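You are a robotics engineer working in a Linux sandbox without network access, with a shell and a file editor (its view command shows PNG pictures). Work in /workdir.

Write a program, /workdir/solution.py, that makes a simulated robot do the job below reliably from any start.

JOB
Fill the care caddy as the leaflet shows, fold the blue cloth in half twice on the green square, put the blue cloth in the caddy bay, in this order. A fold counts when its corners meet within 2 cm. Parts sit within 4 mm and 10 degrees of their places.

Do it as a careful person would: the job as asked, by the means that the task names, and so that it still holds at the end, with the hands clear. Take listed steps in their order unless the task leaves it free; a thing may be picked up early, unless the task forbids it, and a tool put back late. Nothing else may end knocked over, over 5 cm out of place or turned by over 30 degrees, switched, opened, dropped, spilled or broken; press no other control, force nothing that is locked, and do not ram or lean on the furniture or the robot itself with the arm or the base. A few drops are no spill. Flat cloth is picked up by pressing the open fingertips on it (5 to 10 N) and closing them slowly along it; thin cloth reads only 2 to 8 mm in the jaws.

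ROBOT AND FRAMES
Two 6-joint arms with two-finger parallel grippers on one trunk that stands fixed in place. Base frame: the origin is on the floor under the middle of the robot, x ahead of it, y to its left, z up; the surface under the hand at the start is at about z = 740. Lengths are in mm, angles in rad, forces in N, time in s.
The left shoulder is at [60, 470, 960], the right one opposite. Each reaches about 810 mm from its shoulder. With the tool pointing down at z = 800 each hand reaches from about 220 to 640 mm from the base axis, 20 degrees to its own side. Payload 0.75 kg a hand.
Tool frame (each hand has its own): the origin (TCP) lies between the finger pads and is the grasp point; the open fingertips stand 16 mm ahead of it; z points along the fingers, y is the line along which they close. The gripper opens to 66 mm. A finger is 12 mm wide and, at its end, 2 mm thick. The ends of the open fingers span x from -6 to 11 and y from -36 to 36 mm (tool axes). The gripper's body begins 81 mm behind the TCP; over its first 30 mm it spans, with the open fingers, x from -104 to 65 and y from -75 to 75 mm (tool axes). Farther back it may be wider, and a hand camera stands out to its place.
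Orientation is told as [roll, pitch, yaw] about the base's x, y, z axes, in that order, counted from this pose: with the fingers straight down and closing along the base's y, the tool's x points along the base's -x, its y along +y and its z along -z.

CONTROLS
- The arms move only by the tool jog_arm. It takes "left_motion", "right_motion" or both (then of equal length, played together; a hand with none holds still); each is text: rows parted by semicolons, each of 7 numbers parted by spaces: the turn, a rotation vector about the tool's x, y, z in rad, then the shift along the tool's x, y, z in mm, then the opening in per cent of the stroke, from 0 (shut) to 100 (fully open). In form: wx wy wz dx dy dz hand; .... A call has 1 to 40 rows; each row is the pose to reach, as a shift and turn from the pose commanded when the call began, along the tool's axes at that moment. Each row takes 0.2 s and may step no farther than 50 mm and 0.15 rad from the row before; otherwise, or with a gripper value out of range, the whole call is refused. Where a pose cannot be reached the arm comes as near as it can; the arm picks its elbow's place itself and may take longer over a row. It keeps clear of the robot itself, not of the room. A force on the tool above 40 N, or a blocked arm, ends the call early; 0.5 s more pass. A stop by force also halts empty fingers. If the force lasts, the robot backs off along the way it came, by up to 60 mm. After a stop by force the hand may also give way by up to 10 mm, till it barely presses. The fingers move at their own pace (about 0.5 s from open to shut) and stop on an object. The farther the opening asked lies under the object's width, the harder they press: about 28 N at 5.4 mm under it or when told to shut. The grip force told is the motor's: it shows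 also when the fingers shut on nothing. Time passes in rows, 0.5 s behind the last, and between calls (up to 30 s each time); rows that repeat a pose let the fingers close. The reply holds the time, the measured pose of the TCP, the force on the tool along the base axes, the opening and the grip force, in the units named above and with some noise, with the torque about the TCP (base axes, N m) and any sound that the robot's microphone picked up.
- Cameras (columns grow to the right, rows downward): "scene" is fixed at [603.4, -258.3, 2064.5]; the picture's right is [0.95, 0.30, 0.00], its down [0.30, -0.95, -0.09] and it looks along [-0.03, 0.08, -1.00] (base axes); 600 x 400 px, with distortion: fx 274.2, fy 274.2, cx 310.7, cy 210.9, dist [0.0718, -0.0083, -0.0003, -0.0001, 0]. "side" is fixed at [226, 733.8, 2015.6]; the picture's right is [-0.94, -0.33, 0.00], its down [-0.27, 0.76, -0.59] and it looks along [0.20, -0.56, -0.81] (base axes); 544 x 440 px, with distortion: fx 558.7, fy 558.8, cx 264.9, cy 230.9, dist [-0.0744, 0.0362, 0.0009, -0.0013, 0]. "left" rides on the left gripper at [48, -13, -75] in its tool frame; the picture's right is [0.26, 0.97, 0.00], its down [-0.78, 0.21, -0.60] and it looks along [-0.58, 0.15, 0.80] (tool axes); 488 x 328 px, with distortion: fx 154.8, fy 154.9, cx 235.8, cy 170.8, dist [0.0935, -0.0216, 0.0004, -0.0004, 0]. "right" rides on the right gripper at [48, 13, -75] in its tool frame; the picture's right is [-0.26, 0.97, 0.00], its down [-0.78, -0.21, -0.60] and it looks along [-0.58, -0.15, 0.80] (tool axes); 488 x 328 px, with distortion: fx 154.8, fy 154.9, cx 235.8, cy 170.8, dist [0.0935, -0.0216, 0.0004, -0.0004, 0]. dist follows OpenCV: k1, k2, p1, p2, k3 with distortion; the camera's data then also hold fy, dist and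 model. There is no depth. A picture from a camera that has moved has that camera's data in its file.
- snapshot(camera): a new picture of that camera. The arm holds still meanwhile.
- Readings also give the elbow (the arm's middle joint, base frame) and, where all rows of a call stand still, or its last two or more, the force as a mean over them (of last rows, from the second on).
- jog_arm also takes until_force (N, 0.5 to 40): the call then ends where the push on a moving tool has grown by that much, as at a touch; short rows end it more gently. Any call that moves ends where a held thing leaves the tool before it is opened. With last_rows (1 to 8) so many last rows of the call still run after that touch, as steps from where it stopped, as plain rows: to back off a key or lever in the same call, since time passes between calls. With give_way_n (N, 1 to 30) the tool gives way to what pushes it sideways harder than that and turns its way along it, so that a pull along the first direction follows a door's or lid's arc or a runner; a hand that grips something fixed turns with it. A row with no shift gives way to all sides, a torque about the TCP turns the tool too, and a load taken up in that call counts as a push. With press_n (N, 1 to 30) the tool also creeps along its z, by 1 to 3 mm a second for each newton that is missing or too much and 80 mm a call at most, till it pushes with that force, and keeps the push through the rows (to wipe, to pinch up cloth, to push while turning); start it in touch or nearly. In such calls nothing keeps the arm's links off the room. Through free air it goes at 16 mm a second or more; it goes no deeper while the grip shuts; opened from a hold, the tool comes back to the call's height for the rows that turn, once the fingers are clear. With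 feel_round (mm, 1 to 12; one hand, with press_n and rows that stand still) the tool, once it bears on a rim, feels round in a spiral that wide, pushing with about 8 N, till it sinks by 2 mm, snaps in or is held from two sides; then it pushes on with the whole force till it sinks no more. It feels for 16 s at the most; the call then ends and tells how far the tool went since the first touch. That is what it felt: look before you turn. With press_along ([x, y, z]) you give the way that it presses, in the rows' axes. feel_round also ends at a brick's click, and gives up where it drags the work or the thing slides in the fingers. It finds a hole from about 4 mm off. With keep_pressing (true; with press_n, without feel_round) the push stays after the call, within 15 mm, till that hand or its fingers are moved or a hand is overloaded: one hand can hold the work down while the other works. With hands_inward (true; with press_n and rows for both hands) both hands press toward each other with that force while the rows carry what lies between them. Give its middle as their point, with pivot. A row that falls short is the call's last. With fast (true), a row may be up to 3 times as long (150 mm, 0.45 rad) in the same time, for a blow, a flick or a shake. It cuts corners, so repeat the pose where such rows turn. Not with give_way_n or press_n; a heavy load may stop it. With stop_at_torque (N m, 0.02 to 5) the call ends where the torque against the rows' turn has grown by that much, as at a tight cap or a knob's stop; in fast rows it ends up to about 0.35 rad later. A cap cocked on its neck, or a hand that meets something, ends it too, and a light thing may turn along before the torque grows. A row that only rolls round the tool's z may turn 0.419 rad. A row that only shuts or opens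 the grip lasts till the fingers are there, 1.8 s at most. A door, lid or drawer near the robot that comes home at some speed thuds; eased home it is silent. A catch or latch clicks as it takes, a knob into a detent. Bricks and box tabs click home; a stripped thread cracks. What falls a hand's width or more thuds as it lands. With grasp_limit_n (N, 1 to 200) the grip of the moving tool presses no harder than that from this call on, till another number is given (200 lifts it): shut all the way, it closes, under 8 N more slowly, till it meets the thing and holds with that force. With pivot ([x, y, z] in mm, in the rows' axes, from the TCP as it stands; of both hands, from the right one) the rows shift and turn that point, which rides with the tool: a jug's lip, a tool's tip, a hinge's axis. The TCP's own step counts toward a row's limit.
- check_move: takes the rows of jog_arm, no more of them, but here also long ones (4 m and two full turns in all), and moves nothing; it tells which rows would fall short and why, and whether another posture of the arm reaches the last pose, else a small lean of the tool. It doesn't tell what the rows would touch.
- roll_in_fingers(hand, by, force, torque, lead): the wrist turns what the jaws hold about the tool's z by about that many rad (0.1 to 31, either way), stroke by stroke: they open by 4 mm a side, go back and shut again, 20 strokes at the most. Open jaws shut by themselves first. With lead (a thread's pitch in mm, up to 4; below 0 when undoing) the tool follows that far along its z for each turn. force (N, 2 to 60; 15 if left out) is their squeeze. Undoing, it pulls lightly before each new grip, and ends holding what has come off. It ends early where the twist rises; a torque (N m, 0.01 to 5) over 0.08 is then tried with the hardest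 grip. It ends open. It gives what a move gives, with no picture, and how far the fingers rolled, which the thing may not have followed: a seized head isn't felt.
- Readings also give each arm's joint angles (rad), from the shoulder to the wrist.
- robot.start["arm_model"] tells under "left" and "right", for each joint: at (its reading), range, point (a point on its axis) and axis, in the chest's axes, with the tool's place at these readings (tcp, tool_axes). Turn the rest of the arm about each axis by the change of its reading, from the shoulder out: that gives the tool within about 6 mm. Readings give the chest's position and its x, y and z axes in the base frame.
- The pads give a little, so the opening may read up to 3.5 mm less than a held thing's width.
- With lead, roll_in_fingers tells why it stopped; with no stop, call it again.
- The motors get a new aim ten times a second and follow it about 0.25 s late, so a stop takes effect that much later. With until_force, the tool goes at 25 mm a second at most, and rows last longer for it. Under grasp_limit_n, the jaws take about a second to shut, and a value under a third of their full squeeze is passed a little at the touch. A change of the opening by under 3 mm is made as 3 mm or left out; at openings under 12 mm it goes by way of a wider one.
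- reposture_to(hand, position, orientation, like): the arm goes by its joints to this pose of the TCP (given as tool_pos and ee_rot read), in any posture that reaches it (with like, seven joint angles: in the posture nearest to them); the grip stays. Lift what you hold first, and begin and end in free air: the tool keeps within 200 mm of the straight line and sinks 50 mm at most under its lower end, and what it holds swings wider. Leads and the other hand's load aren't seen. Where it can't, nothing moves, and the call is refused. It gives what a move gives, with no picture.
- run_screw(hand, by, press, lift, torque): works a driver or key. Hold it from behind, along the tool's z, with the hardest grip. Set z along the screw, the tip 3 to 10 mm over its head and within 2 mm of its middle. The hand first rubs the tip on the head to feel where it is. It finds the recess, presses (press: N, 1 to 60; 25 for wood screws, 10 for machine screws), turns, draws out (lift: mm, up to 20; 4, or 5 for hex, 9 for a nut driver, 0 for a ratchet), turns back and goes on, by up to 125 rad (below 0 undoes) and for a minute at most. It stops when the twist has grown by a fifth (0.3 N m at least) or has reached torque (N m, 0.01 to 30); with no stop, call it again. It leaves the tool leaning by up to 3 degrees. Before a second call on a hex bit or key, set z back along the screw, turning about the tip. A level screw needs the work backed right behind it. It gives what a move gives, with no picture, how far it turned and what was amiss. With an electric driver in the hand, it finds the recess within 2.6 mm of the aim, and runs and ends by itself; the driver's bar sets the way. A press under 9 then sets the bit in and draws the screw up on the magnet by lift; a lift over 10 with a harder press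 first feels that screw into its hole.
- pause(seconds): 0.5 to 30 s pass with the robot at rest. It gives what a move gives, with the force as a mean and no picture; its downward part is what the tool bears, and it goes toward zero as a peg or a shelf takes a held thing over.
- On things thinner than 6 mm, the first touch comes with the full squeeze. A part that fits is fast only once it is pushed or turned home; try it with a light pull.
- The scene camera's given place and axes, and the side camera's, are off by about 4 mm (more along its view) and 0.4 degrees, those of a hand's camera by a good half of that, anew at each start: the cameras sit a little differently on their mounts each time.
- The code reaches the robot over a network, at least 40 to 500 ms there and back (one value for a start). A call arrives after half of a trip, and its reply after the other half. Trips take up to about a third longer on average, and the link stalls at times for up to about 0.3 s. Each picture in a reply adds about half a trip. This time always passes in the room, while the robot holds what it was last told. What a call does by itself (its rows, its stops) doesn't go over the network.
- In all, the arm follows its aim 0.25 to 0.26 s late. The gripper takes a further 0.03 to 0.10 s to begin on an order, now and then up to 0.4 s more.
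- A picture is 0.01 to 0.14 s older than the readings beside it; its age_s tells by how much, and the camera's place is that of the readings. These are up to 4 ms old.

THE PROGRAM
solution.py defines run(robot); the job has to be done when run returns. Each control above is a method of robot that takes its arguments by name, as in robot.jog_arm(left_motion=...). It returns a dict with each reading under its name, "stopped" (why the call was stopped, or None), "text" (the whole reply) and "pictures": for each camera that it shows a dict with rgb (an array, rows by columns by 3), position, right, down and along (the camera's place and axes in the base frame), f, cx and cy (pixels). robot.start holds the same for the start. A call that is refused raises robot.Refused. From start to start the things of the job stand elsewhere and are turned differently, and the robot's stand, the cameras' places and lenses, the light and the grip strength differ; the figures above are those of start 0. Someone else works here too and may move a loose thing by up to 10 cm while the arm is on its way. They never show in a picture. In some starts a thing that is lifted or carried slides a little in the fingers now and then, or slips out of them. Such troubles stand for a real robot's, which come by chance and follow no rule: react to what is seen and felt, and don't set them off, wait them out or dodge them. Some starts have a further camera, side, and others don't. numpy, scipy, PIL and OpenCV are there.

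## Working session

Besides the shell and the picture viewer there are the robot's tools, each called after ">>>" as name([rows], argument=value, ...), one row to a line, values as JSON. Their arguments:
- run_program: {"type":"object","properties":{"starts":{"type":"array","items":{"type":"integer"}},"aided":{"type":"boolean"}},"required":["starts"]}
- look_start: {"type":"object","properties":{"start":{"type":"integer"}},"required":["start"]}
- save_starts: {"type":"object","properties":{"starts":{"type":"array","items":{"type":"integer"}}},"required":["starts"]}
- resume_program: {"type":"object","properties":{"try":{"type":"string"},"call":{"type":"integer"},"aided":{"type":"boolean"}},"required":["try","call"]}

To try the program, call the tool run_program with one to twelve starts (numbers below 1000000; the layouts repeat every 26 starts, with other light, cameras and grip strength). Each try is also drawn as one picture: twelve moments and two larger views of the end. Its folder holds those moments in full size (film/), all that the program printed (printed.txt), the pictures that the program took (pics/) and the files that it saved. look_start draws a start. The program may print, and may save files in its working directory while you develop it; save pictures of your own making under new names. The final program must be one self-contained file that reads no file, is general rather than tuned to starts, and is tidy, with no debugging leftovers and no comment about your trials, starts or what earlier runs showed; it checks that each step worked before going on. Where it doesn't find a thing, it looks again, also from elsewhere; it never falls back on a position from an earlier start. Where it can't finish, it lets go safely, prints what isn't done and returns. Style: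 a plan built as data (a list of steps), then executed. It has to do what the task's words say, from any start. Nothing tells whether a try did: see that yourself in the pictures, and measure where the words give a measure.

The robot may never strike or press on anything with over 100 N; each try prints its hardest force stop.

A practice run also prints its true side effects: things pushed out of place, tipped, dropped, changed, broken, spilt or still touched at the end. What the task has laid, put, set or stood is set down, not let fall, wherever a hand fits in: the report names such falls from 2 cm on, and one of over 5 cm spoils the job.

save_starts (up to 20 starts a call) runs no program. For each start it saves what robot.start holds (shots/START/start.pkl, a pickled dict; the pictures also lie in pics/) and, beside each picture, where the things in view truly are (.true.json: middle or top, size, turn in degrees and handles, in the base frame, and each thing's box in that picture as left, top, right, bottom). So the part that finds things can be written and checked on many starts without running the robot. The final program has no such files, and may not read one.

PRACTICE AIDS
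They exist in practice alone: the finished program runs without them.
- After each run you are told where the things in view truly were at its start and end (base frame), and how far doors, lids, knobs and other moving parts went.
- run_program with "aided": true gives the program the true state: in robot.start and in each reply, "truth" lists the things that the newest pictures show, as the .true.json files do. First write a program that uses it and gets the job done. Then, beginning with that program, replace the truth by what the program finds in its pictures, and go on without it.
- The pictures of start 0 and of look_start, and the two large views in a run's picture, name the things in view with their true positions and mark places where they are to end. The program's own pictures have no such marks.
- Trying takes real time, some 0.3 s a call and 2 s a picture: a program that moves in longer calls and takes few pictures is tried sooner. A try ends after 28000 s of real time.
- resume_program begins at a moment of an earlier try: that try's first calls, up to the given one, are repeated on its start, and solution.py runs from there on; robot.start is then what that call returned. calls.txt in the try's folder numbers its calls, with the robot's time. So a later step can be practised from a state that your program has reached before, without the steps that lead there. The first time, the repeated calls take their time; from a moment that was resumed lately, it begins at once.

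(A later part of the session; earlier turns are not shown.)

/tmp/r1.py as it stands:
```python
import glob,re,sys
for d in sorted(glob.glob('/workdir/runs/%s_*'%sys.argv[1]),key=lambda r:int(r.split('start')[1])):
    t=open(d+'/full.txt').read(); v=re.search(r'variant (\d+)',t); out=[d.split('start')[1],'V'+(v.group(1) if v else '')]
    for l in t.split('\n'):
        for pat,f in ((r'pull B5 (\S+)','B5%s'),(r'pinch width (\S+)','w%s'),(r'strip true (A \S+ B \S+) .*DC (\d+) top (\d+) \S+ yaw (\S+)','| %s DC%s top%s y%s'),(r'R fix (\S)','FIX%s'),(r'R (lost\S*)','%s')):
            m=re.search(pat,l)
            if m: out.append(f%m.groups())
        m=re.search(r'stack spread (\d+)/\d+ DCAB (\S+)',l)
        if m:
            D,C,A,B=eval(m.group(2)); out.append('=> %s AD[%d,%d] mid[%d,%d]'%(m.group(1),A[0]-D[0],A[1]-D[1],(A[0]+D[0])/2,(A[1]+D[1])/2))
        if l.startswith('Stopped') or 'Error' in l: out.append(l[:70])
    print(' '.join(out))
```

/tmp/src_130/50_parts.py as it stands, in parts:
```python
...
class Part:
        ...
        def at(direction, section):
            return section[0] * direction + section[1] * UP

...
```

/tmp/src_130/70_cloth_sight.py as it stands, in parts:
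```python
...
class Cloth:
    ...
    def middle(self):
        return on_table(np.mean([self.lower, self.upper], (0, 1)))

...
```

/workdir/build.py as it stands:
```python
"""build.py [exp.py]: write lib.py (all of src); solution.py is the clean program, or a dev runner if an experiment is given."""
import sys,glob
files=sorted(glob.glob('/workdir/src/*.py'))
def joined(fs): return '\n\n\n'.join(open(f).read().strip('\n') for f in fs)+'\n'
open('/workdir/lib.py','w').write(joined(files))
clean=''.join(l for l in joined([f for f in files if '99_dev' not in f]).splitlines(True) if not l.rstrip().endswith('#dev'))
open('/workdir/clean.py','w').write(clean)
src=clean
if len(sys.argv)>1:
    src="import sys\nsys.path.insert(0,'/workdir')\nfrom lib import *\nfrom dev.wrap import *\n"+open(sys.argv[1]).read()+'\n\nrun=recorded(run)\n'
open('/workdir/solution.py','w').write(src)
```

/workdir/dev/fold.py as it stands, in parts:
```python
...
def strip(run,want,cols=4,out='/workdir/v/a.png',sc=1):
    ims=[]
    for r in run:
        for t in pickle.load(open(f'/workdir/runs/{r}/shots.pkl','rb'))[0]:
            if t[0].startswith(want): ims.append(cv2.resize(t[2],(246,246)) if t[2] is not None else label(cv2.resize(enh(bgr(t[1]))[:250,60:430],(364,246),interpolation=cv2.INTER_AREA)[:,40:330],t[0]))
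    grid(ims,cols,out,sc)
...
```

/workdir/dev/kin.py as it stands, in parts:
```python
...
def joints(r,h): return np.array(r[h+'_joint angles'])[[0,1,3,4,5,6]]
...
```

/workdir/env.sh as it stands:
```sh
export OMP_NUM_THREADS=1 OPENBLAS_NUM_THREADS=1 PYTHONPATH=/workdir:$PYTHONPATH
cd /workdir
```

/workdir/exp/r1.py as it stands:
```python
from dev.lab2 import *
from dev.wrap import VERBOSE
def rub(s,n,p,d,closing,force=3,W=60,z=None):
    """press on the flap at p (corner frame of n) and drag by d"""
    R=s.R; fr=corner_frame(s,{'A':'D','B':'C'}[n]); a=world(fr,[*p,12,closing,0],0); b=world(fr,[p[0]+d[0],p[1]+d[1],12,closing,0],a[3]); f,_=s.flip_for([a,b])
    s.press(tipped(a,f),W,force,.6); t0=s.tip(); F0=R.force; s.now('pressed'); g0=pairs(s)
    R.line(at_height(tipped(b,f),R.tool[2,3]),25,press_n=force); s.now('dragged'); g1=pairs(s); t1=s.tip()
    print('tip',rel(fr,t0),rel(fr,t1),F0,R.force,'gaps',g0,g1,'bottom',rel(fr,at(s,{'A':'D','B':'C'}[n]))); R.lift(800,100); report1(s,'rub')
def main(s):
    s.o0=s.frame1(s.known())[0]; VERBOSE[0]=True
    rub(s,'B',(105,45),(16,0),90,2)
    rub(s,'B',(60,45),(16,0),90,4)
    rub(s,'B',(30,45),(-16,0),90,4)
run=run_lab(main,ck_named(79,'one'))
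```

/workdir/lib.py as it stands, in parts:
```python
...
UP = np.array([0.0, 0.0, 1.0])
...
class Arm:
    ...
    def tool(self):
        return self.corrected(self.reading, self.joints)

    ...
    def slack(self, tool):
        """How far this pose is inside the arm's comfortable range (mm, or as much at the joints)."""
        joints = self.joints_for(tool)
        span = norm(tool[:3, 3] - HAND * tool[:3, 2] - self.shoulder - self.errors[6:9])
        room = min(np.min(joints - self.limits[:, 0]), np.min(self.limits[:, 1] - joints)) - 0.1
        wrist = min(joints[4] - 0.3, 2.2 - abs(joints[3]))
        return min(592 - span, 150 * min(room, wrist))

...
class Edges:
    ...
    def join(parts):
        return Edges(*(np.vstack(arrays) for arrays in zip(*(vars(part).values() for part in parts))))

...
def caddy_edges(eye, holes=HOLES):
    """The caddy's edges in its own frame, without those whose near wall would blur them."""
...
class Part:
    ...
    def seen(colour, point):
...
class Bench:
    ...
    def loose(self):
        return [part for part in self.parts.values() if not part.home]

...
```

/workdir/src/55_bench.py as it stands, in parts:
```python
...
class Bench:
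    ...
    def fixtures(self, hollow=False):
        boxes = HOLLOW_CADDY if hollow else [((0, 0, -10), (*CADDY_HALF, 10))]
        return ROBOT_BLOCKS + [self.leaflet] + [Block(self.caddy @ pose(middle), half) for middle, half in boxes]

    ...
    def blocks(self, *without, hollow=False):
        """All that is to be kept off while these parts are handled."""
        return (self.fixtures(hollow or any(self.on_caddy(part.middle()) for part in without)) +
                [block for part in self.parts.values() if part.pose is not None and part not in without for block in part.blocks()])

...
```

```bash
cd /workdir && . ./env.sh && python build.py && for n in 133; do for d in runs/${n}_*; do f=$d/full.txt; s=${d##*start}; echo "$s L$((s%26)) $(grep -o 'R depth [0-9]*' $f | tr '\n' ' ') $(grep -o 'strip true A [^ ]* B [^ ]*' $f | tr '\n' ' ') $(grep -o 'stack spread [0-9]*' $f | tr '\n' ' ')"; done; done; python /tmp/r1.py 133
```

```text
1331 L5 R depth 132  strip true A [-13,13] B [-7,-10]  stack spread 27 
1516 L8 R depth 149 R depth 150 R depth 157  strip true A [16,21] B [10,44] strip true A [15,31] B [10,44] strip true A [15,27] B [18,39] strip true A [58,-14] B [14,41]  stack spread 222 
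1565 L5 R depth 131  strip true A [-12,10] B [-13,-6]  stack spread 26 
1567 L7 R depth 141  strip true A [0,12] B [3,-1]  stack spread 11 
1617 L5 R depth 131  strip true A [-7,9] B [-3,-8]  stack spread 14 
1619 L7 R depth 131  strip true A [20,4] B [-21,2]  stack spread 24 
1646 L8 R depth 132  strip true A [-10,8] B [-11,-6]  stack spread 16 
1669 L5 R depth 150 R depth 136  strip true A [21,11] B [5,25]  stack spread 21 
1672 L8 R depth 155 R depth 151 R depth 162  strip true A [4,19] B [42,40] strip true A [2,26] B [43,37] strip true A [3,33] B [37,27] strip true A [-14,56] B [31,30] strip true A [-28,60] B [23,26] strip true A [-20,26] B [20,23] strip true A [-11,4] B [18,24]  stack spread 30 
1688 L24 R depth 133  strip true A [16,8] B [-3,-3]  stack spread 9 
1695 L5 R depth 134  strip true A [14,5] B [0,-1]  stack spread 11 
1724 L8 R depth 150 R depth 148 R depth 148  strip true A [11,9] B [19,-5]  stack spread 20 
1331 V w1.8 | A [-13,13] B [-7,-10] DC281 top18 y-3 w3.5 => 27 AD[-25,10] mid[1,1]
1516 V w1.8 | A [16,21] B [10,44] DC282 top40 y8 | A [15,31] B [10,44] DC281 top27 y9 FIXB w2.9 | A [15,27] B [18,39] DC266 top27 y6 FIXA w1.8 | A [58,-14] B [14,41] DC269 top24 y12 w3.1 => 222 AD[65,-169] mid[-5,115]
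1565 V w2.2 | A [-12,10] B [-13,-6] DC282 top20 y-2 w2.2 => 26 AD[-20,4] mid[-6,-10]
1567 V w2.0 | A [0,12] B [3,-1] DC282 top19 y0 w2.6 => 11 AD[-4,6] mid[-2,5]
1617 V w1.9 | A [-7,9] B [-3,-8] DC281 top19 y-3 w2.2 => 14 AD[-9,8] mid[2,-4]
1619 V w1.9 | A [20,4] B [-21,2] DC280 top40 y-2 w4.7 => 24 AD[-4,-2] mid[9,11]
1646 V w1.8 | A [-10,8] B [-11,-6] DC282 top20 y-1 w2.1 => 16 AD[-13,9] mid[-1,-2]
1669 V w1.8 | A [21,11] B [5,25] DC282 top29 y4 w2.5 => 21 AD[12,-2] mid[6,-8]
1672 V w1.9 | A [4,19] B [42,40] DC282 top45 y7 | A [2,26] B [43,37] DC277 top37 y8 FIXB w3.4 | A [3,33] B [37,27] DC261 top36 y4 FIXB w2.6 | A [-14,56] B [31,30] DC269 top31 y3 w0.0 | A [-28,60] B [23,26] DC263 top30 y1 w1.7 lost | A [-20,26] B [20,23] DC260 top31 y0 w1.9 lost | A [-11,4] B [18,24] DC265 top25 y-1 w2.6 => 30 AD[-8,19] mid[14,2]
1688 V w1.8 | A [16,8] B [-3,-3] DC282 top41 y1 w3.5 => 9 AD[-4,0] mid[4,4]
1695 V w2.1 | A [14,5] B [0,-1] DC281 top40 y-3 w2.5 => 11 AD[4,-8] mid[-7,2]
1724 V w1.7 | A [11,9] B [19,-5] DC281 top21 y1 w2.5 => 20 AD[-4,-4] mid[-8,-6]
```

```bash
cd /workdir && awk 'length>125{print FILENAME": "FNR": "length}' solution.py; grep -n "print(" solution.py; grep -n -i -E "trial|start [0-9]|debug|NOTE|CHECKPOINT|REPORT|CURRENT|truth|open\(" solution.py; python -m pyflakes solution.py 2>&1 | head; cat src/00_head.py src/60_handling.py
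```

```text
solution.py: 852: 127
solution.py: 932: 130
solution.py: 992: 132
solution.py: 1034: 128
solution.py: 1099: 131
solution.py: 1126: 132
solution.py: 1150: 134
solution.py: 1158: 135
solution.py: 1218: 129
solution.py: 1582: 129
solution.py: 1679: 134
solution.py: 1684: 130
solution.py: 1692: 129
solution.py: 1701: 127
solution.py: 1709: 128
solution.py: 1711: 129
solution.py: 1720: 131
solution.py: 1775: 130
solution.py: 1804: 130
solution.py: 1872: 131
solution.py: 1891: 134
solution.py: 1927: 131
solution.py: 1933: 130
solution.py: 1965: 127
solution.py: 2242: 132
1510:            print(f"the {part.name} lies the other way round")
2251:            print(f"looking again, since {trouble}")
2273:            print(f"looking again, since {trouble}")
2311:                print(f"going on, although {flaw}")
2313:        print(f"stopping, since {trouble}")
2315:        print("Not done: " + "; ".join(undone) if undone else "All steps are done.")
python3.13: No module named pyflakes
"""Fill the care caddy, fold the blue cloth twice on the green square and lay it in the caddy's bay.

Lengths are in mm and poses are 4 x 4 matrices in the base frame, unless a name says otherwise.
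"""
import contextlib
import copy
import itertools
from dataclasses import dataclass, field

import cv2
import numpy as np
from scipy import ndimage
from scipy.spatial.transform import Rotation

TABLE = 740.0                     # height of the table top
DECK = TABLE + 20                 # height of the caddy's top face
FLOOR = TABLE + 4                 # height of the floor of its bay and pockets
UP = np.array([0.0, 0.0, 1.0])


class Trouble(Exception):
    """A step did not work out."""


class Flaw(Exception):
    """A step was carried out but did not come out well; the job can go on."""


# ---------------------------------------------------------------- choosing how to hold a part

TILTS = [sign * tilt for tilt in (0, 10, 20, 30, 40, 50, 57, 65, 75, 90, 105, 120) for sign in (1, -1)][1:]
PICK_GAPS, RELEASE_GAP = (6.5, 14.0), 4.5         # between each opened finger and a part
EASY = 75.0                       # the cost up to which no better way is looked for


def hand_points(opening):
    return np.vstack([HAND_POINTS, finger_points(opening)])


def held_at(part, frame):
    """The point of the tool that goes on the part's axis: near the fingertips for what is low."""
    return np.array([2.5, 0, 12.0 if (part.grip if frame[2, 2] > 0.8 else part.radius) < 21 else 0.0])


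def holds(arm, part, frame, point, blocks, tilts=TILTS, gaps=(RELEASE_GAP,)):
    """For each tilt against its axis, the best way to hold the part at this pose: cost, tool pose and opening."""
    best, hands = {}, {opening: hand_points(opening) for opening in np.minimum(2 * (part.radius + np.array(gaps)), STROKE)}
    blocks = [block for block in blocks if block.distance(frame[:3, 3]) < 300]
    down = bearing(frame[:3, :3].T @ -UP)
    for tilt in tilts:
        for heading in range(0, 360, 12) if frame[2, 2] > 0.8 else [down + 180 * (tilt < 0)]:
            tool = frame @ tool_pose(UP * part.grip, heading, tilt) @ pose(-point)
            if tool[2, 2] > -0.2 or arm.slack(tool) < 0 or arm.slack(shifted(tool, 90 * UP)) < -6:
                continue
            body = apply(tool, HAND_POINTS)
            if body[:, 2].min() < TABLE + 10 or clearance(body, part.blocks(frame)) < 3:
                continue
            joints = np.abs(arm.joints_for(tool))
            strain = np.degrees(np.arccos(min(-tool[2, 2], 1))) / 3 + 100 / (arm.slack(tool) + 8) + 3 * joints[3] + 2 * joints[5]
            strain += 8 * part.mishaps.count((arm, tilt))
            if part.name in RING_COLOURS:        # seen from nearly along its axis, a brush's bristles hide its handle
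                eye = apply(inverse(frame) @ tool, arm.mount[:3, 3]) - UP * part.grip
                strain += 2 * max(24 - np.degrees(np.arccos(unit(eye)[2])), 0)
            for opening, points in hands.items():
                points = apply(tool, points)
                room = clearance(points, blocks)
                if room > 4 and points[:, 2].min() > TABLE - 1:
                    way = strain + 100 / room + 60 / (opening - 2 * part.radius + 3), tool, opening
                    best[tilt] = min(best.get(tilt, way), way, key=lambda option: option[0])
    return best


@dataclass
class Move:
    """A way for one arm to take a part to a pose."""
    cost: float
    arm: Arm
    part: Part
    goal: np.ndarray
    pick: np.ndarray
    place: np.ndarray
    opening: float
    tilt: float


def cheapest(moves):
    return min(filter(None, moves), key=lambda move: move.cost, default=None)


def joined(arm, part, goal, picks, places):
    return cheapest(Move(cost + places[tilt][0], arm, part, goal, pick, places[tilt][1], opening, tilt)
                    for tilt, (cost, pick, opening) in picks.items() if tilt in places)


def moves_to(arms, part, goals, blocks):
    """The best move of the part to each of these poses that one of the arms can take it to."""
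    point = held_at(part, part.pose)
    picks = {arm: holds(arm, part, part.pose, point, blocks, gaps=PICK_GAPS) for arm in arms}
    for goal in goals if any(picks.values()) else ():
        move = cheapest(joined(arm, part, goal, picks[arm], holds(arm, part, goal, point, blocks, list(picks[arm])))
                        for arm in arms if picks[arm])
        if move:
            yield move


def resting_poses(bench, part, blocks, near_y):
    """Poses of the part on the free table before the caddy, those with most room and near that y first."""
    spots = apply(bench.caddy, table_grid((-210, -134), (-420, 141), 15, TABLE - DECK).reshape(-1, 3))
    room = np.min([block.distance(spots + 30 * UP) for block in blocks], 0)
    chosen = []
    for k in np.argsort(0.3 * np.abs(spots[:, 1] - near_y) + 0.1 * spots[:, 0] - np.minimum(room, 90)):
        if room[k] > part.radius + 18 and len(chosen) < 8 and all(norm(spots[k] - spot) > 40 for spot in chosen):
            chosen.append(spots[k])
            lying = [] if part.upright else [lying_pose(part, heading) for heading in range(0, 360, 45)]
            for frame in [np.eye(4)] + lying:
                frame = shifted(frame, spots[k] - apply(frame, UP * part.height / 2) * [1, 1, 0])
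                if clearance(apply(frame, np.linspace(0, part.height, 6)[:, None] * UP), blocks) > part.radius + 10:
                    yield frame


def way_home(bench, part, blocks):
    """The move that takes the part home, or to where the left arm can take it home from."""
    left, goal, places = bench.left, bench.goal(part), {}
    best = next(moves_to([left], part, [goal], blocks), None)
    if best and best.cost < EASY:
        return best
    for count, move in enumerate(moves_to(bench.arms, part, resting_poses(bench, part, blocks, 10), blocks)):
        point = held_at(part, move.goal)
        if point[2] not in places:
            places[point[2]] = holds(left, part, goal, point, blocks)
        picks = holds(left, part, move.goal, point, blocks, list(places[point[2]]), gaps=PICK_GAPS)
        onward = joined(left, part, goal, picks, places[point[2]])
        if onward:
            move.cost = 25 + (move.cost + onward.cost) / 2
            best = cheapest([best, move])
        if best and best.cost < EASY + count / 2:
            break
    return best


def move_aside(bench, part, keep_off):
    """A move of the part to a free place outside these blocks."""
    blocks = bench.blocks(part)
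    for near_y in (bench.caddy[1, 3] + 90, part.pose[1, 3]):
        move = next(moves_to(bench.arms, part, resting_poses(bench, part, blocks + keep_off, near_y), blocks), None)
        if move:
            return move
    return None


def next_move(bench, part):
    """The next move on the part's way home; that may be to set aside a part that is in the hand's way."""
    others = sorted((other for other in bench.loose() if other is not part and other.pose is not None),
                    key=lambda other: norm(other.middle() - part.middle()))
    for count in range(min(len(others), 3) + 1):
        for hindrances in itertools.combinations(others, count):
            move = way_home(bench, part, bench.blocks(part, *hindrances))
            if move and not hindrances:
                return move
            for other in hindrances if move else ():
                aside = move_aside(bench, other, [Block(pose(part.middle(frame)), (85, 200), round=True)
                                                  for frame in (part.pose, move.goal)])
                if aside:
                    return aside
    raise Trouble(f"there is no way to take hold of the {part.name}")
```

```bash
cd /workdir && cat src/65_filling.py src/55_bench.py
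```

```text
# ---------------------------------------------------------------- moving parts

CARRY_SPEED = 110
GROPING = (0, 3, -3, 5, -5, 0, 0)     # how far along the line of sight the cap is aimed after so many misses of the nozzle


def travel(arm, tool, blocks, load=np.zeros((0, 3)), speed=200):
    """Go to a pose: straight up, across at the least height that is clear of the blocks, and straight down."""
    points, start = np.vstack([hand_points(max(arm.opening, arm.width)), load]), arm.tool
    for height in np.arange(max(min(start[2, 3], TRAVEL), tool[2, 3]), TRAVEL + 160, 12):
        way = arm.arc(at_height(start, max(height, start[2, 3])), at_height(tool, height))
        swept = np.array([apply(arm.true_pose(way(s)), points) for s in np.linspace(0, 1, 25)])
        if swept[..., 2].min() > TABLE + 25 and clearance(swept, blocks) > 24:
            break
    else:
        height = max(start[2, 3], tool[2, 3], TRAVEL + 40)
    arrived = height < start[2, 3] + 2 or arm.lift(height, 0.6 * speed)
    arrived = arrived and arm.swing(at_height(tool, height), speed)
    if not (arrived and (height < tool[2, 3] + 2 or arm.lift(tool[2, 3], 0.6 * speed))):
        raise Trouble(f"the {arm.name} arm was stopped: {arm.reply['stopped'] or 'out of reach'}")


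def refit(part, frame, picture, spread, axes=np.eye(3)):
    """The part's pose near this one in a close picture, and how well the picture agrees with it."""
    best, best_score = frame, 0.0
    for reaches in ((8, 5, 3, 2, 1.5), (22, 15, 10, 7, 5, 3, 2, 1.5)):
        seen, _ = fit(part.edges, frame, [picture], spread, reaches, axes)
        score = agreement(part, seen, [picture])
        if best_score < 0.4 and score > best_score + 0.1:
            best, best_score = seen, score
    print("   refit %s %.2f" % (part.name, best_score))  #dev
    return best, best_score


def pick(bench, move):
    """Take the part as planned, after a look from above and one between the fingers.

    Returns its pose in the tool, or None if it turns out to lie the other way round.
    """
    arm, part, tool = move.arm, move.part, move.pick
    bench.use(arm)
    top = part.pose[2, 3] + (part.height if part.upright else part.radius)
    rise_by = max(top + 30 - apply(tool, FINGERTIP * UP)[2], 60)
    eye = (apply(tool, arm.mount[:3, 3]) - part.middle()) * [1, 1, 0]
    back = unit(eye) * max(-0.5 * rise_by * unit(eye) @ tool[:3, 2], 55 - norm(eye), 0) * (top > TABLE + 60)
    arm.opening = move.opening
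    travel(arm, shifted(tool, rise_by * UP + back), bench.blocks())
    for spread in (7.0, 2.5):
        picture = arm.look()
        seen, score = refit(part, part.pose, picture, resting_spread(part.pose, spread))
        if score < 0.4 or norm(part.middle(seen) - part.middle()) > 2 * spread:
            raise Trouble(f"the {part.name} is not where it was")
        if not part.upright:
            turned, turned_score = refit(part, end_for_end(part, seen), picture, resting_spread(seen, 3))
            if right_way_round(part, seen, [picture]) + 4 * (score - turned_score) < -0.4:
                part.pose = turned
                return None
        tool, part.pose = carried(tool, part.pose, seen, part.grip * UP), seen
        if spread > 5:
            if norm(back) > 8:
                arm.swing(shifted(tool, rise_by * UP), 100)
            arm.line(shifted(tool, 10 * UP), 80)
    arm.settle(tool, FINGERTIP * UP, (2.0, 2.0), tries=3)
    arm.lower(shifted(tool, UP), FINGERTIP * UP, (1.0, 2.0), step=5)
    held = inverse(arm.tool) @ part.pose
    print("   before closing", (arm.tool - tool)[:3, 3])  #dev
    arm.set_opening(0)
    print("   width", arm.width)  #dev
    if not holding(arm, part):
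        arm.set_opening(move.opening)
        raise Trouble(f"the fingers did not close on the {part.name}")
    axis = held[:3, 2] * [1, 0, 1]
    return carried(held, held, pose(part.middle(held) * [1, 0, 1] - part.grip * unit(axis),
                                    np.c_[np.zeros((3, 2)), unit(axis)]))


def holding(arm, part):
    return arm.opening == 0 and 2 * part.radius - 6 < arm.width < 2 * part.radius + 3


def in_hand(part, held, picture):
    """The held part's pose in the tool as the picture shows it, even if it has slid or turned between the fingers."""
    axes, expected = picture.tool[:3, :3], picture.tool @ held
    seen, score = refit(part, expected, picture, (1.5, 0.3, 0.7, 0.5, 3, 0.5), axes)
    for slide in (0, 5, 10) if score < 0.55 else ():
        other, better = refit(part, shifted(expected, -slide * UP), picture, (4, 0.3, 5, 0.5, 12, 0.5), axes)
        if better > score + 0.12:
            seen, score = other, better - 0.11
    print("   in hand", (inverse(picture.tool) @ seen - held)[:3, 3], np.degrees(turn_vector(inverse(picture.tool) @ seen @ inverse(held))))  #dev
    return inverse(picture.tool) @ seen if score > 0.3 else held


def load_points(part, held):
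    return apply(held, np.vstack([part.radius * circle(8) + height * UP for height in np.linspace(0, part.height, 5)]))


def carry(bench, arm, part, held, tool):
    """Take the held part through the air to this pose of the tool."""
    travel(arm, tool, bench.blocks(part), load_points(part, held), CARRY_SPEED)
    arm.settle(tool, held[:3, 3], (2.5, 2.0), tries=2)
    if not holding(arm, part):
        raise Trouble(f"the {part.name} slipped out of the fingers")


def let_go(arm, part):
    arm.snapped = False
    arm.line(arm.tool, 50)
    arm.set_opening(2 * (part.radius + RELEASE_GAP), 2)
    arm.lift(arm.tool[2, 3] + 35, 70)


def set_down(bench, arm, part, held, tool, goal):
    """Set the held part down on the table, holding it much as at that pose of the tool."""
    carry(bench, arm, part, held, shifted(carried(tool, tool @ held, goal), 16 * UP))
    held = in_hand(part, held, arm.look())
    arm.lower(shifted(carried(tool, tool @ held, goal), -12 * UP), held[:3, 3], (3.0, 2.0))
    if (arm.tool @ held - goal)[2, 3] > 15:
        raise Trouble(f"the {part.name} does not come down on the table")
    let_go(arm, part)
    part.pose, score = refit(part, goal, arm.look(), resting_spread(goal, 5))
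    if score < 0.4:
        raise Trouble(f"the {part.name} is not where it was set down")


def shows_in_place(part, pictures):
    return any(refit(part, part.pose, picture, (2, 2, 2, 2, 2, 0))[1] > 0.1 for picture in pictures)


def insert(bench, move, held):
    """Lower the held part into its pocket, or press it on until it snaps; try anew where it meets the rim."""
    arm, part, pushed = move.arm, move.part, move.part.name in SEATS
    depth = bench.parts[SEATS[part.name][0]].height - SEATS[part.name][1] if pushed else DECK - FLOOR
    carry(bench, arm, part, held, shifted(carried(move.place, move.place @ held, move.goal), (depth + 14) * UP))
    misses = 0
    for attempt in range(7):
        picture = arm.look()
        held = in_hand(part, held, picture)
        goal = bench.sight_caddy(picture) @ inverse(bench.caddy) @ bench.goal(part)
        goal = shifted(goal, GROPING[misses] * flat(goal[:3, 3] - picture.eye))
        tool, foot, allowed = carried(move.place, move.place @ held, goal), held[:3, 3], (0.6, 2.0)

        def short():
            return (arm.tool @ held - goal)[2, 3]

        arm.lower(shifted(tool, (depth + 5) * UP), foot, allowed)
        arm.settle(tool, foot, allowed, tries=4)
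        arm.lower(shifted(tool, -12 * UP), foot, allowed)
        print("   lowered", (arm.tool @ held - goal)[:3, 3], arm.force)  #dev
        if part.name == "cap":
            misses += int(short() > 0.65 * depth)
        elif attempt >= 4 and short() > 0.65 * depth:
            arm.set_opening(0, 2, press_n=5, feel_round=4, press_along=list(-arm.tool[2, :3].round(4)))
            print("FELT", (arm.tool @ held - goal)[:3, 3], arm.force)  #dev
        if pushed and (short() < 0.65 * depth or attempt >= 2):
            arm.lower(shifted(tool, -12 * UP), foot, allowed, push=17 + 2 * attempt)
            print("   pushed", (arm.tool @ held - goal)[:3, 3], arm.force)  #dev
        if not holding(arm, part):
            raise Trouble(f"the {part.name} slipped out of the fingers")
        if arm.snapped or (short() < depth / 2 and (not pushed or attempt >= 3)):
            break
        print("RETRY", part.name, (arm.tool @ held - goal)[:3, 3])  #dev
        arm.lift(tool[2, 3] + depth + 16, 60)
    else:
        raise Trouble(f"the {part.name} does not go into its place")
    let_go(arm, part)
    part.pose = bench.goal(part)
    part.home = shows_in_place(part, [arm.look()]) or shows_in_place(part, bench.view(arm, part.middle()))
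    if not part.home:
        raise Trouble(f"the {part.name} does not show in its place")


def put_back(bench, arm, part, held, tool):
    """Lower a part that is still in hand onto the spot where it was picked up; it may hang lower than it did."""
    slid = 0 if holding(arm, part) else part.height - part.grip
    with contextlib.suppress(Trouble):
        if norm((arm.tool - tool)[:2, 3]) > 10:
            load = load_points(part, inverse(tool) @ shifted(tool @ held, -slid * UP))
            travel(arm, shifted(tool, (slid + 16) * UP), bench.blocks(part), load, CARRY_SPEED)
        arm.snapped = False
        arm.lower(shifted(tool, -5 * UP), held[:3, 3], (3.0, 2.0))
    let_go(arm, part)


def make_move(bench, move):
    """Carry out a move; if it fails with the part still in hand, put that back where it was."""
    arm, part = move.arm, move.part
    part.mishaps.append((arm, move.tilt))
    held = pick(bench, move)
    tool = arm.tool
    try:
        if held is None:
            print(f"the {part.name} lies the other way round")
        elif norm(move.goal - bench.goal(part)) < 1:
            insert(bench, move, held)
        else:
            set_down(bench, arm, part, held, move.place, move.goal)
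    except Trouble:
        if arm.opening == 0 and arm.width > 2:
            put_back(bench, arm, part, held, tool)
        raise
    part.mishaps.pop()
# ---------------------------------------------------------------- what is known about the bench

SEATS = {"lid": ("tub", 40.0), "cap": ("bottle", 70.0)}      # what they go on, and the height of their foot on it
LEAST_SCORE = {"cap": 0.68, "tub": 0.33, "bottle": 0.36}     # the agreement from which a part counts as found
# The caddy's floor, deck and walls as middle and half size; the first two leave room for fingertips to come down on them.
HOLLOW_CADDY = [((0, 0, -26), (95, 150, 5)), ((0, 92.5, -15), (95, 57.5, 10)), ((0, -147.5, -10), (95, 2.5, 10)),
                ((-92.5, -55, -10), (2.5, 95, 10)), ((92.5, -55, -10), (2.5, 95, 10))]


class Bench:
    """The arms and the things on the table, as last seen."""

    def __init__(self, robot):
        self.robot = robot
        self.left, self.right = self.arms = Arm(robot, "left"), Arm(robot, "right")
        self.parts = make_parts()
        self.caddy = self.square = self.leaflet = self.cloth = self.stack = self.busy = None

    def calibrate(self):
        calibration = calibrate(self.robot, self.left, self.right)
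        self.caddy, self.square = calibration.caddy, calibration.square
        self.leaflet = leaflet_block(self.caddy)

    def use(self, arm):
        """Give the table to this arm."""
        if self.busy not in (None, arm):
            park(self.busy)
        self.busy = arm

    def goal(self, part):
        """The pose in which the leaflet shows the part."""
        if part.name in SEATS:
            seat, height = SEATS[part.name]
            return pose(apply(self.parts[seat].pose, height * UP))
        return self.caddy @ pose([*HOLES[part.name][:2], FLOOR - DECK])

    def sight_caddy(self, picture):
        """The caddy's pose as this picture shows it, or else the parts in it; these are kept in step with it."""
        def filled_edges(eye):
            frames = [(part, inverse(self.caddy) @ part.pose) for part in self.parts.values() if part.home]
            return Edges.join([caddy_edges(eye)] + [part.edges(apply(inverse(frame), eye)).moved(frame) for part, frame in frames])

        for edges, reaches in ((caddy_edges, (5, 3.5, 2.5, 1.5)), (filled_edges, (9, 6, 4, 2.5, 1.5))):
            seen, share = fit(edges, self.caddy, [picture], (3, 3, 2, 0.3, 0.3, 0.7), reaches)
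            print("   caddy %.2f" % share, (seen - self.caddy)[:3, 3], np.degrees(turn_vector(seen @ inverse(self.caddy))))  #dev
            if share > 0.25:
                break
        else:
            return self.caddy
        change = flat_pose(*seen[:2, 3], np.radians(bearing(seen[:3, 0])), DECK) @ inverse(self.caddy)
        self.caddy = change @ self.caddy
        for part in self.parts.values():
            part.pose = change @ part.pose if part.home else part.pose
        return seen

    def loose(self):
        return [part for part in self.parts.values() if not part.home]

    def fixtures(self, hollow=False):
        boxes = HOLLOW_CADDY if hollow else [((0, 0, -10), (*CADDY_HALF, 10))]
        return ROBOT_BLOCKS + [self.leaflet] + [Block(self.caddy @ pose(middle), half) for middle, half in boxes]

    def on_caddy(self, points):
        return np.all(np.abs(apply(inverse(self.caddy), points)[..., :2]) < CADDY_HALF, -1)

    def blocks(self, *without, hollow=False):
        """All that is to be kept off while these parts are handled."""
        return (self.fixtures(hollow or any(self.on_caddy(part.middle()) for part in without)) +
                [block for part in self.parts.values() if part.pose is not None and part not in without for block in part.blocks()])

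    def grid(self, part):
        """Where a loose part is looked for: on the table and, if it may have been dropped, on the caddy too."""
        x, y = self.caddy[:2, 3]
        grid = table_grid((x - 252, x + 130), (y - 640, y + 190), 3, TABLE)
        if part.mishaps:
            grid[self.on_caddy(grid), 2] = DECK
            grid[np.all(np.abs(apply(inverse(self.caddy), grid) - BAY_CENTRE)[..., :2] < BAY_HALF, -1), 2] = FLOOR
        return grid

    def view(self, arm, target, opening=STROKE, **options):
        """A picture of the target, if this arm can get one."""
        tool = best_view(arm, target, self.fixtures(), **options)
        if tool is None:
            return []
        self.use(arm)
        rise(arm)
        arm.opening = opening
        arm.swing(tool)
        return [arm.look()]

    def find(self, part, pictures):
        """The part's pose, if these pictures show it where nothing else is."""
        taken = self.fixtures(bool(part.mishaps)) + [block for other in self.parts.values() if other.home for block in other.blocks()]
        for score, frame in search(part, pictures, self.grid(part)):
            if score > LEAST_SCORE.get(part.name, 0.5) and clearance(part.middle(frame), taken) > 0:
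                return frame
        return None

    def survey(self, wanted):
        """Find the loose parts anew; look on from elsewhere while the wanted one does not show."""
        rounds = ([(-150, -340), (-150, -220), (-150, -100), (-150, 10), (-150, 110)] + [(-20, 60), (-20, -60)] * bool(wanted.mishaps),
                  [(-110, -540), (-60, -430), (-70, -280), (-80, -140), (-190, -40), (-190, 70)])
        pictures = []
        for part in self.loose():
            part.pose = None
        for spots, height, lean in zip(rounds, (TRAVEL + 85, TRAVEL + 20), (0.3, 0.1)):
            for x, y in spots:
                spot = apply(self.caddy, [x, y, TABLE - DECK])
                pictures += self.view(self.right if spot[1] < -30 else self.left, spot,
                                      height=height, sight=(lean, 0, -1), gazes=(8,))
            for part in self.loose():
                part.pose = self.find(part, pictures)
            if wanted.pose is not None:
                break
        for part in self.loose():
            if part.pose is not None and not part.upright:
                self.orient(part, pictures)

    def orient(self, part, pictures):
        """Make sure which end of a lying part is which, from views along its axis if need be."""
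        for arm, end in itertools.product(sorted(self.arms, key=lambda arm: arm.sign * part.pose[1, 3]), (-1, 1)):
            if abs(right_way_round(part, part.pose, pictures)) > 0.6:
                break
            sight = end * part.pose[:3, 2] * (1.1 if part.name == "cap" else 0.3) - UP
            pictures = pictures + self.view(arm, part.middle(), height=TRAVEL - 20, sight=sight, gazes=(5, 20, 35))
            part.pose, _ = fit(part.edges, part.pose, pictures[-1:], resting_spread(part.pose, 3), (4, 2.5, 1.5))
        if right_way_round(part, part.pose, pictures) < 0:
            part.pose = end_for_end(part, part.pose)
```

```bash
cd /workdir && cp solution.py /tmp/before_wrap.py && for f in src/*.py; do awk -v f=$f 'length>125 && $0 !~ /#dev *$/ {print f":"FNR":"$0}' $f; done
```

```text
src/40_calibration.py:245:    for arm, targets in ((left, [(holes, 7)]), (right, [(apply(caddy, [0, 20, 0]), 4)] + [(corner, 3) for corner in corners])):
src/50_parts.py:65:                    rim_points = Edges.of(at(around, corners[corner]), np.cross(UP, around), sign * at(around, slopes[k]), colour)
src/50_parts.py:125:            scores.append(np.mean([seen(colour, mark) - np.mean([seen(colour, mark + (part.radius + 8) * way) for way in beside], 0)
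src/50_parts.py:167:                darkest = picture.sample(picture.rgb, patches).mean((1, 2)).min() / np.median(picture.sample(picture.rgb, body))
src/55_bench.py:41:            return Edges.join([caddy_edges(eye)] + [part.edges(apply(inverse(frame), eye)).moved(frame) for part, frame in frames])
src/55_bench.py:69:                [block for part in self.parts.values() if part.pose is not None and part not in without for block in part.blocks()])
src/55_bench.py:93:        taken = self.fixtures(bool(part.mishaps)) + [block for other in self.parts.values() if other.home for block in other.blocks()]
src/55_bench.py:101:        rounds = ([(-150, -340), (-150, -220), (-150, -100), (-150, 10), (-150, 110)] + [(-20, 60), (-20, -60)] * bool(wanted.mishaps),
src/60_handling.py:31:            strain = np.degrees(np.arccos(min(-tool[2, 2], 1))) / 3 + 100 / (arm.slack(tool) + 8) + 3 * joints[3] + 2 * joints[5]
src/70_cloth_sight.py:61:    edges = Edges.join([Edges.of(places * along, along, -inward, "blue") for along, inward in (np.eye(3)[:2], np.eye(3)[1::-1])])
src/70_cloth_sight.py:158:    miss = (places[:, 1, None, None] + np.abs(run) * np.tan(np.radians(45 + slants))[:, None] - outline) / (1.2 + 0.036 * np.abs(run))
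src/70_cloth_sight.py:163:    for row, column in sorted(np.argwhere(tips == ndimage.minimum_filter(tips, (7, 13))), key=lambda cell: tips[tuple(cell)])[:6]:
src/70_cloth_sight.py:171:    """How far the strip reaches along its right corner's x at seven places from left to right, and the y of its middle there."""
src/70_cloth_sight.py:180:    """How far from the near edge the middle of the crease lies, seen past the lifted flap; frame is the left near corner's."""
src/70_cloth_sight.py:188:    """The cloth, folded once, that best agrees with the choices for its corners, with its crease and with what was expected."""
src/70_cloth_sight.py:190:    for expected, doubt, (lowers, uppers, costs), depth in zip(apply(back, cloth.lower), cloth.doubts, choices, depths[[0, -1]]):
src/70_cloth_sight.py:199:                 np.array([choices[side][1][sides[side][3][best[side]]] for side in (LEFT, RIGHT)]), (skew[best] + cloth.skew) / 2)
src/75_cloth_moves.py:28:        return min(*map(arm.slack, tools), 30) - np.abs(joints[:, 5]).max() - 1000 * (np.abs(np.diff(joints, axis=0)).max() > 1.2)
src/75_cloth_moves.py:57:        tipped = tip @ pose((0, 0, 0), turn(np.cross(inward, UP) * np.radians(tipping) * share ** 2)) @ inverse(tip) @ arm.command
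src/75_cloth_moves.py:125:    flipped = better_flip(arm, stances_from([*on_table(corner + stroke.fingers[1] * inward, 3), *attitude], frame, stroke.stances))
src/75_cloth_moves.py:145:        if all(arm.slack(shifted(tool, -10 * UP)) > 3 and clearance(apply(tool, hand_points(opening)), blocks) > 8 for tool in tools):
src/80_folding.py:5:ACROSS_CLOTH = [(137, 145, 50, 155, 0), (-10, 132, 58, 165, 0), (-4, 80, 113, 190, 0), (2, 20, 24, 220, 0), (112, 88, 152, 210, 0)]
src/80_folding.py:11:AIMS = np.array([(5, 5), (2, 1)])  # where the upper corners should lie on the lower ones; the second fold draws them out a little
src/80_folding.py:43:        return open_cloth(overview(bench, bench.right, *on_table(spot) + [(-60, 0, 0), (10, 0, 0)], height=TRAVEL + 150), grid)
src/90_plan.py:11:        hindrances = [part for part in bench.loose() if part.pose is not None and clearance(part.middle(), room) < part.radius + 12]
```

```bash
cd /workdir && . ./env.sh && cat > /tmp/wrap.py <<'EOF'
import ast
W=[('40_calibration',245,'(left, [(holes, 7)]),',26),('50_parts',65,'np.cross(UP, around),',43),('50_parts',125,'seen(colour, mark) -',35),
('50_parts',167,'.min() /',None),('55_bench',41,'[caddy_edges(eye)] +',30),('55_bench',69,'not in without',17),('55_bench',93,'self.parts.values()',54),
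('55_bench',101,'(-150, 110)] +',18),('60_handling',31,None,None),('70_cloth_sight',61,'"blue")',24),('70_cloth_sight',158,'- outline) /',None),
('70_cloth_sight',163,'(7, 13))),',30),('70_cloth_sight',190,'cloth.doubts,',63),('70_cloth_sight',199,'RIGHT)]),',17),
('75_cloth_moves',28,'5]).max() -',None),('75_cloth_moves',57,'** 2)) @',None),('75_cloth_moves',125,'*attitude],',44),('75_cloth_moves',145,'> 8',15),
('80_folding',5,'190, 0),',16),('80_folding',43,'0, 0)],',35),('90_plan',11,'bench.loose()',22)]
files={}
for f,n,after,ind in sorted(W,key=lambda w:-w[1]):
    p=f'src/{f}.py'; L=files.setdefault(p,open(p).read().split('\n')); l=L[n-1]
    if after is None:
        L[n-1]="            strain = (np.degrees(np.arccos(min(-tool[2, 2], 1))) / 3 + 100 / (arm.slack(tool) + 8) +\n                      3 * joints[3] + 2 * joints[5])"; continue
    if ind is None:
        k=l.index('return ')+7 if l.strip().startswith('return') else l.index(' = ')+3
        l=l[:k]+'('+l[k:]+')'; ind=k+1
    k=l.rindex(after)+len(after)
    L[n-1]=l[:k]+'\n'+' '*ind+l[k:].lstrip()
for p,L in files.items():
    new='\n'.join(L); assert ast.dump(ast.parse(new))==ast.dump(ast.parse(open(p).read())),p
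    open(p,'w').write(new)
from dev.sub import *
sub('src/70_cloth_sight.py',"How far the strip reaches along its right corner's x at seven places from left to right, and the y of its middle there.","The strip's reach along its right corner's x at seven places from left to right, and the y of its middle.")
sub('src/70_cloth_sight.py',"How far from the near edge the middle of the crease lies, seen past the lifted flap; frame is the left near corner's.","How far the crease's middle lies along the x of the left near corner's frame, seen past the lifted flap.")
sub('src/70_cloth_sight.py',"The cloth, folded once, that best agrees with the choices for its corners, with its crease and with what was expected.","The cloth, folded once, that best agrees with the choices for its corners, its crease and what was expected.")
sub('src/80_folding.py',"AIMS = np.array([(5, 5), (2, 1)])  # where the upper corners should lie on the lower ones; the second fold draws them out a little","AIMS = np.array([(5, 5), (2, 1)])  # where the upper corners should lie; the second fold draws them out a little")
EOF
python /tmp/wrap.py && python build.py && awk 'length>125{print FNR": "length}' solution.py; diff /tmp/before_wrap.py solution.py | grep '^>' ; python -c "import solution"; md5sum solution.py; cp solution.py /tmp/final_a.py
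```

```text
>     for arm, targets in ((left, [(holes, 7)]),
>                           (right, [(apply(caddy, [0, 20, 0]), 4)] + [(corner, 3) for corner in corners])):
>                     rim_points = Edges.of(at(around, corners[corner]), np.cross(UP, around),
>                                            sign * at(around, slopes[k]), colour)
>             scores.append(np.mean([seen(colour, mark) -
>                                    np.mean([seen(colour, mark + (part.radius + 8) * way) for way in beside], 0)
>                 darkest = (picture.sample(picture.rgb, patches).mean((1, 2)).min() /
>                            np.median(picture.sample(picture.rgb, body)))
>             return Edges.join([caddy_edges(eye)] +
>                               [part.edges(apply(inverse(frame), eye)).moved(frame) for part, frame in frames])
>                 [block for part in self.parts.values() if part.pose is not None and part not in without
>                  for block in part.blocks()])
>         taken = self.fixtures(bool(part.mishaps)) + [block for other in self.parts.values()
>                                                       if other.home for block in other.blocks()]
>         rounds = ([(-150, -340), (-150, -220), (-150, -100), (-150, 10), (-150, 110)] +
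>                   [(-20, 60), (-20, -60)] * bool(wanted.mishaps),
>             strain = (np.degrees(np.arccos(min(-tool[2, 2], 1))) / 3 + 100 / (arm.slack(tool) + 8) +
>                       3 * joints[3] + 2 * joints[5])
>     edges = Edges.join([Edges.of(places * along, along, -inward, "blue")
>                         for along, inward in (np.eye(3)[:2], np.eye(3)[1::-1])])
>     miss = ((places[:, 1, None, None] + np.abs(run) * np.tan(np.radians(45 + slants))[:, None] - outline) /
>             (1.2 + 0.036 * np.abs(run)))
>     for row, column in sorted(np.argwhere(tips == ndimage.minimum_filter(tips, (7, 13))),
>                               key=lambda cell: tips[tuple(cell)])[:6]:
>     """The strip's reach along its right corner's x at seven places from left to right, and the y of its middle."""
>     """How far the crease's middle lies along the x of the left near corner's frame, seen past the lifted flap."""
>     """The cloth, folded once, that best agrees with the choices for its corners, its crease and what was expected."""
>     for expected, doubt, (lowers, uppers, costs), depth in zip(apply(back, cloth.lower), cloth.doubts,
>                                                                choices, depths[[0, -1]]):
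>                  np.array([choices[side][1][sides[side][3][best[side]]] for side in (LEFT, RIGHT)]),
>                  (skew[best] + cloth.skew) / 2)
>         return (min(*map(arm.slack, tools), 30) - np.abs(joints[:, 5]).max() -
>                 1000 * (np.abs(np.diff(joints, axis=0)).max() > 1.2))
>         tipped = (tip @ pose((0, 0, 0), turn(np.cross(inward, UP) * np.radians(tipping) * share ** 2)) @
>                   inverse(tip) @ arm.command)
>     flipped = better_flip(arm, stances_from([*on_table(corner + stroke.fingers[1] * inward, 3), *attitude],
>                                             frame, stroke.stances))
>         if all(arm.slack(shifted(tool, -10 * UP)) > 3 and clearance(apply(tool, hand_points(opening)), blocks) > 8
>                for tool in tools):
> ACROSS_CLOTH = [(137, 145, 50, 155, 0), (-10, 132, 58, 165, 0), (-4, 80, 113, 190, 0),
>                 (2, 20, 24, 220, 0), (112, 88, 152, 210, 0)]
> AIMS = np.array([(5, 5), (2, 1)])  # where the upper corners should lie; the second fold draws them out a little
>         return open_cloth(overview(bench, bench.right, *on_table(spot) + [(-60, 0, 0), (10, 0, 0)],
>                                    height=TRAVEL + 150), grid)
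>         hindrances = [part for part in bench.loose()
>                       if part.pose is not None and clearance(part.middle(), room) < part.radius + 12]
384d765d9dd81447d80adb2fe0b0184d  solution.py
```

```bash
cd /workdir && . ./env.sh && python - <<'EOF'
from dev.sub import *
sub('src/50_parts.py',"\n                                           sign * at(around","\n                                          sign * at(around")
sub('src/55_bench.py',"""        taken = self.fixtures(bool(part.mishaps)) + [block for other in self.parts.values()
                                                      if other.home for block in other.blocks()]""","""        taken = (self.fixtures(bool(part.mishaps)) +
                 [block for other in self.parts.values() if other.home for block in other.blocks()])""")
EOF
python build.py && python -c "import solution" && md5sum solution.py && cp solution.py /tmp/final_a.py && rm -rf /tmp/src_134 && cp -r src /tmp/src_134 && head -12 solution.py
```

```text
7c3087dcdf7d4f08431e3575ac7c7ac8  solution.py
"""Fill the care caddy, fold the blue cloth twice on the green square and lay it in the caddy's bay.

Lengths are in mm and poses are 4 x 4 matrices in the base frame, unless a name says otherwise.
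"""
import contextlib
import copy
import itertools
from dataclasses import dataclass, field

import cv2
import numpy as np
from scipy import ndimage
```

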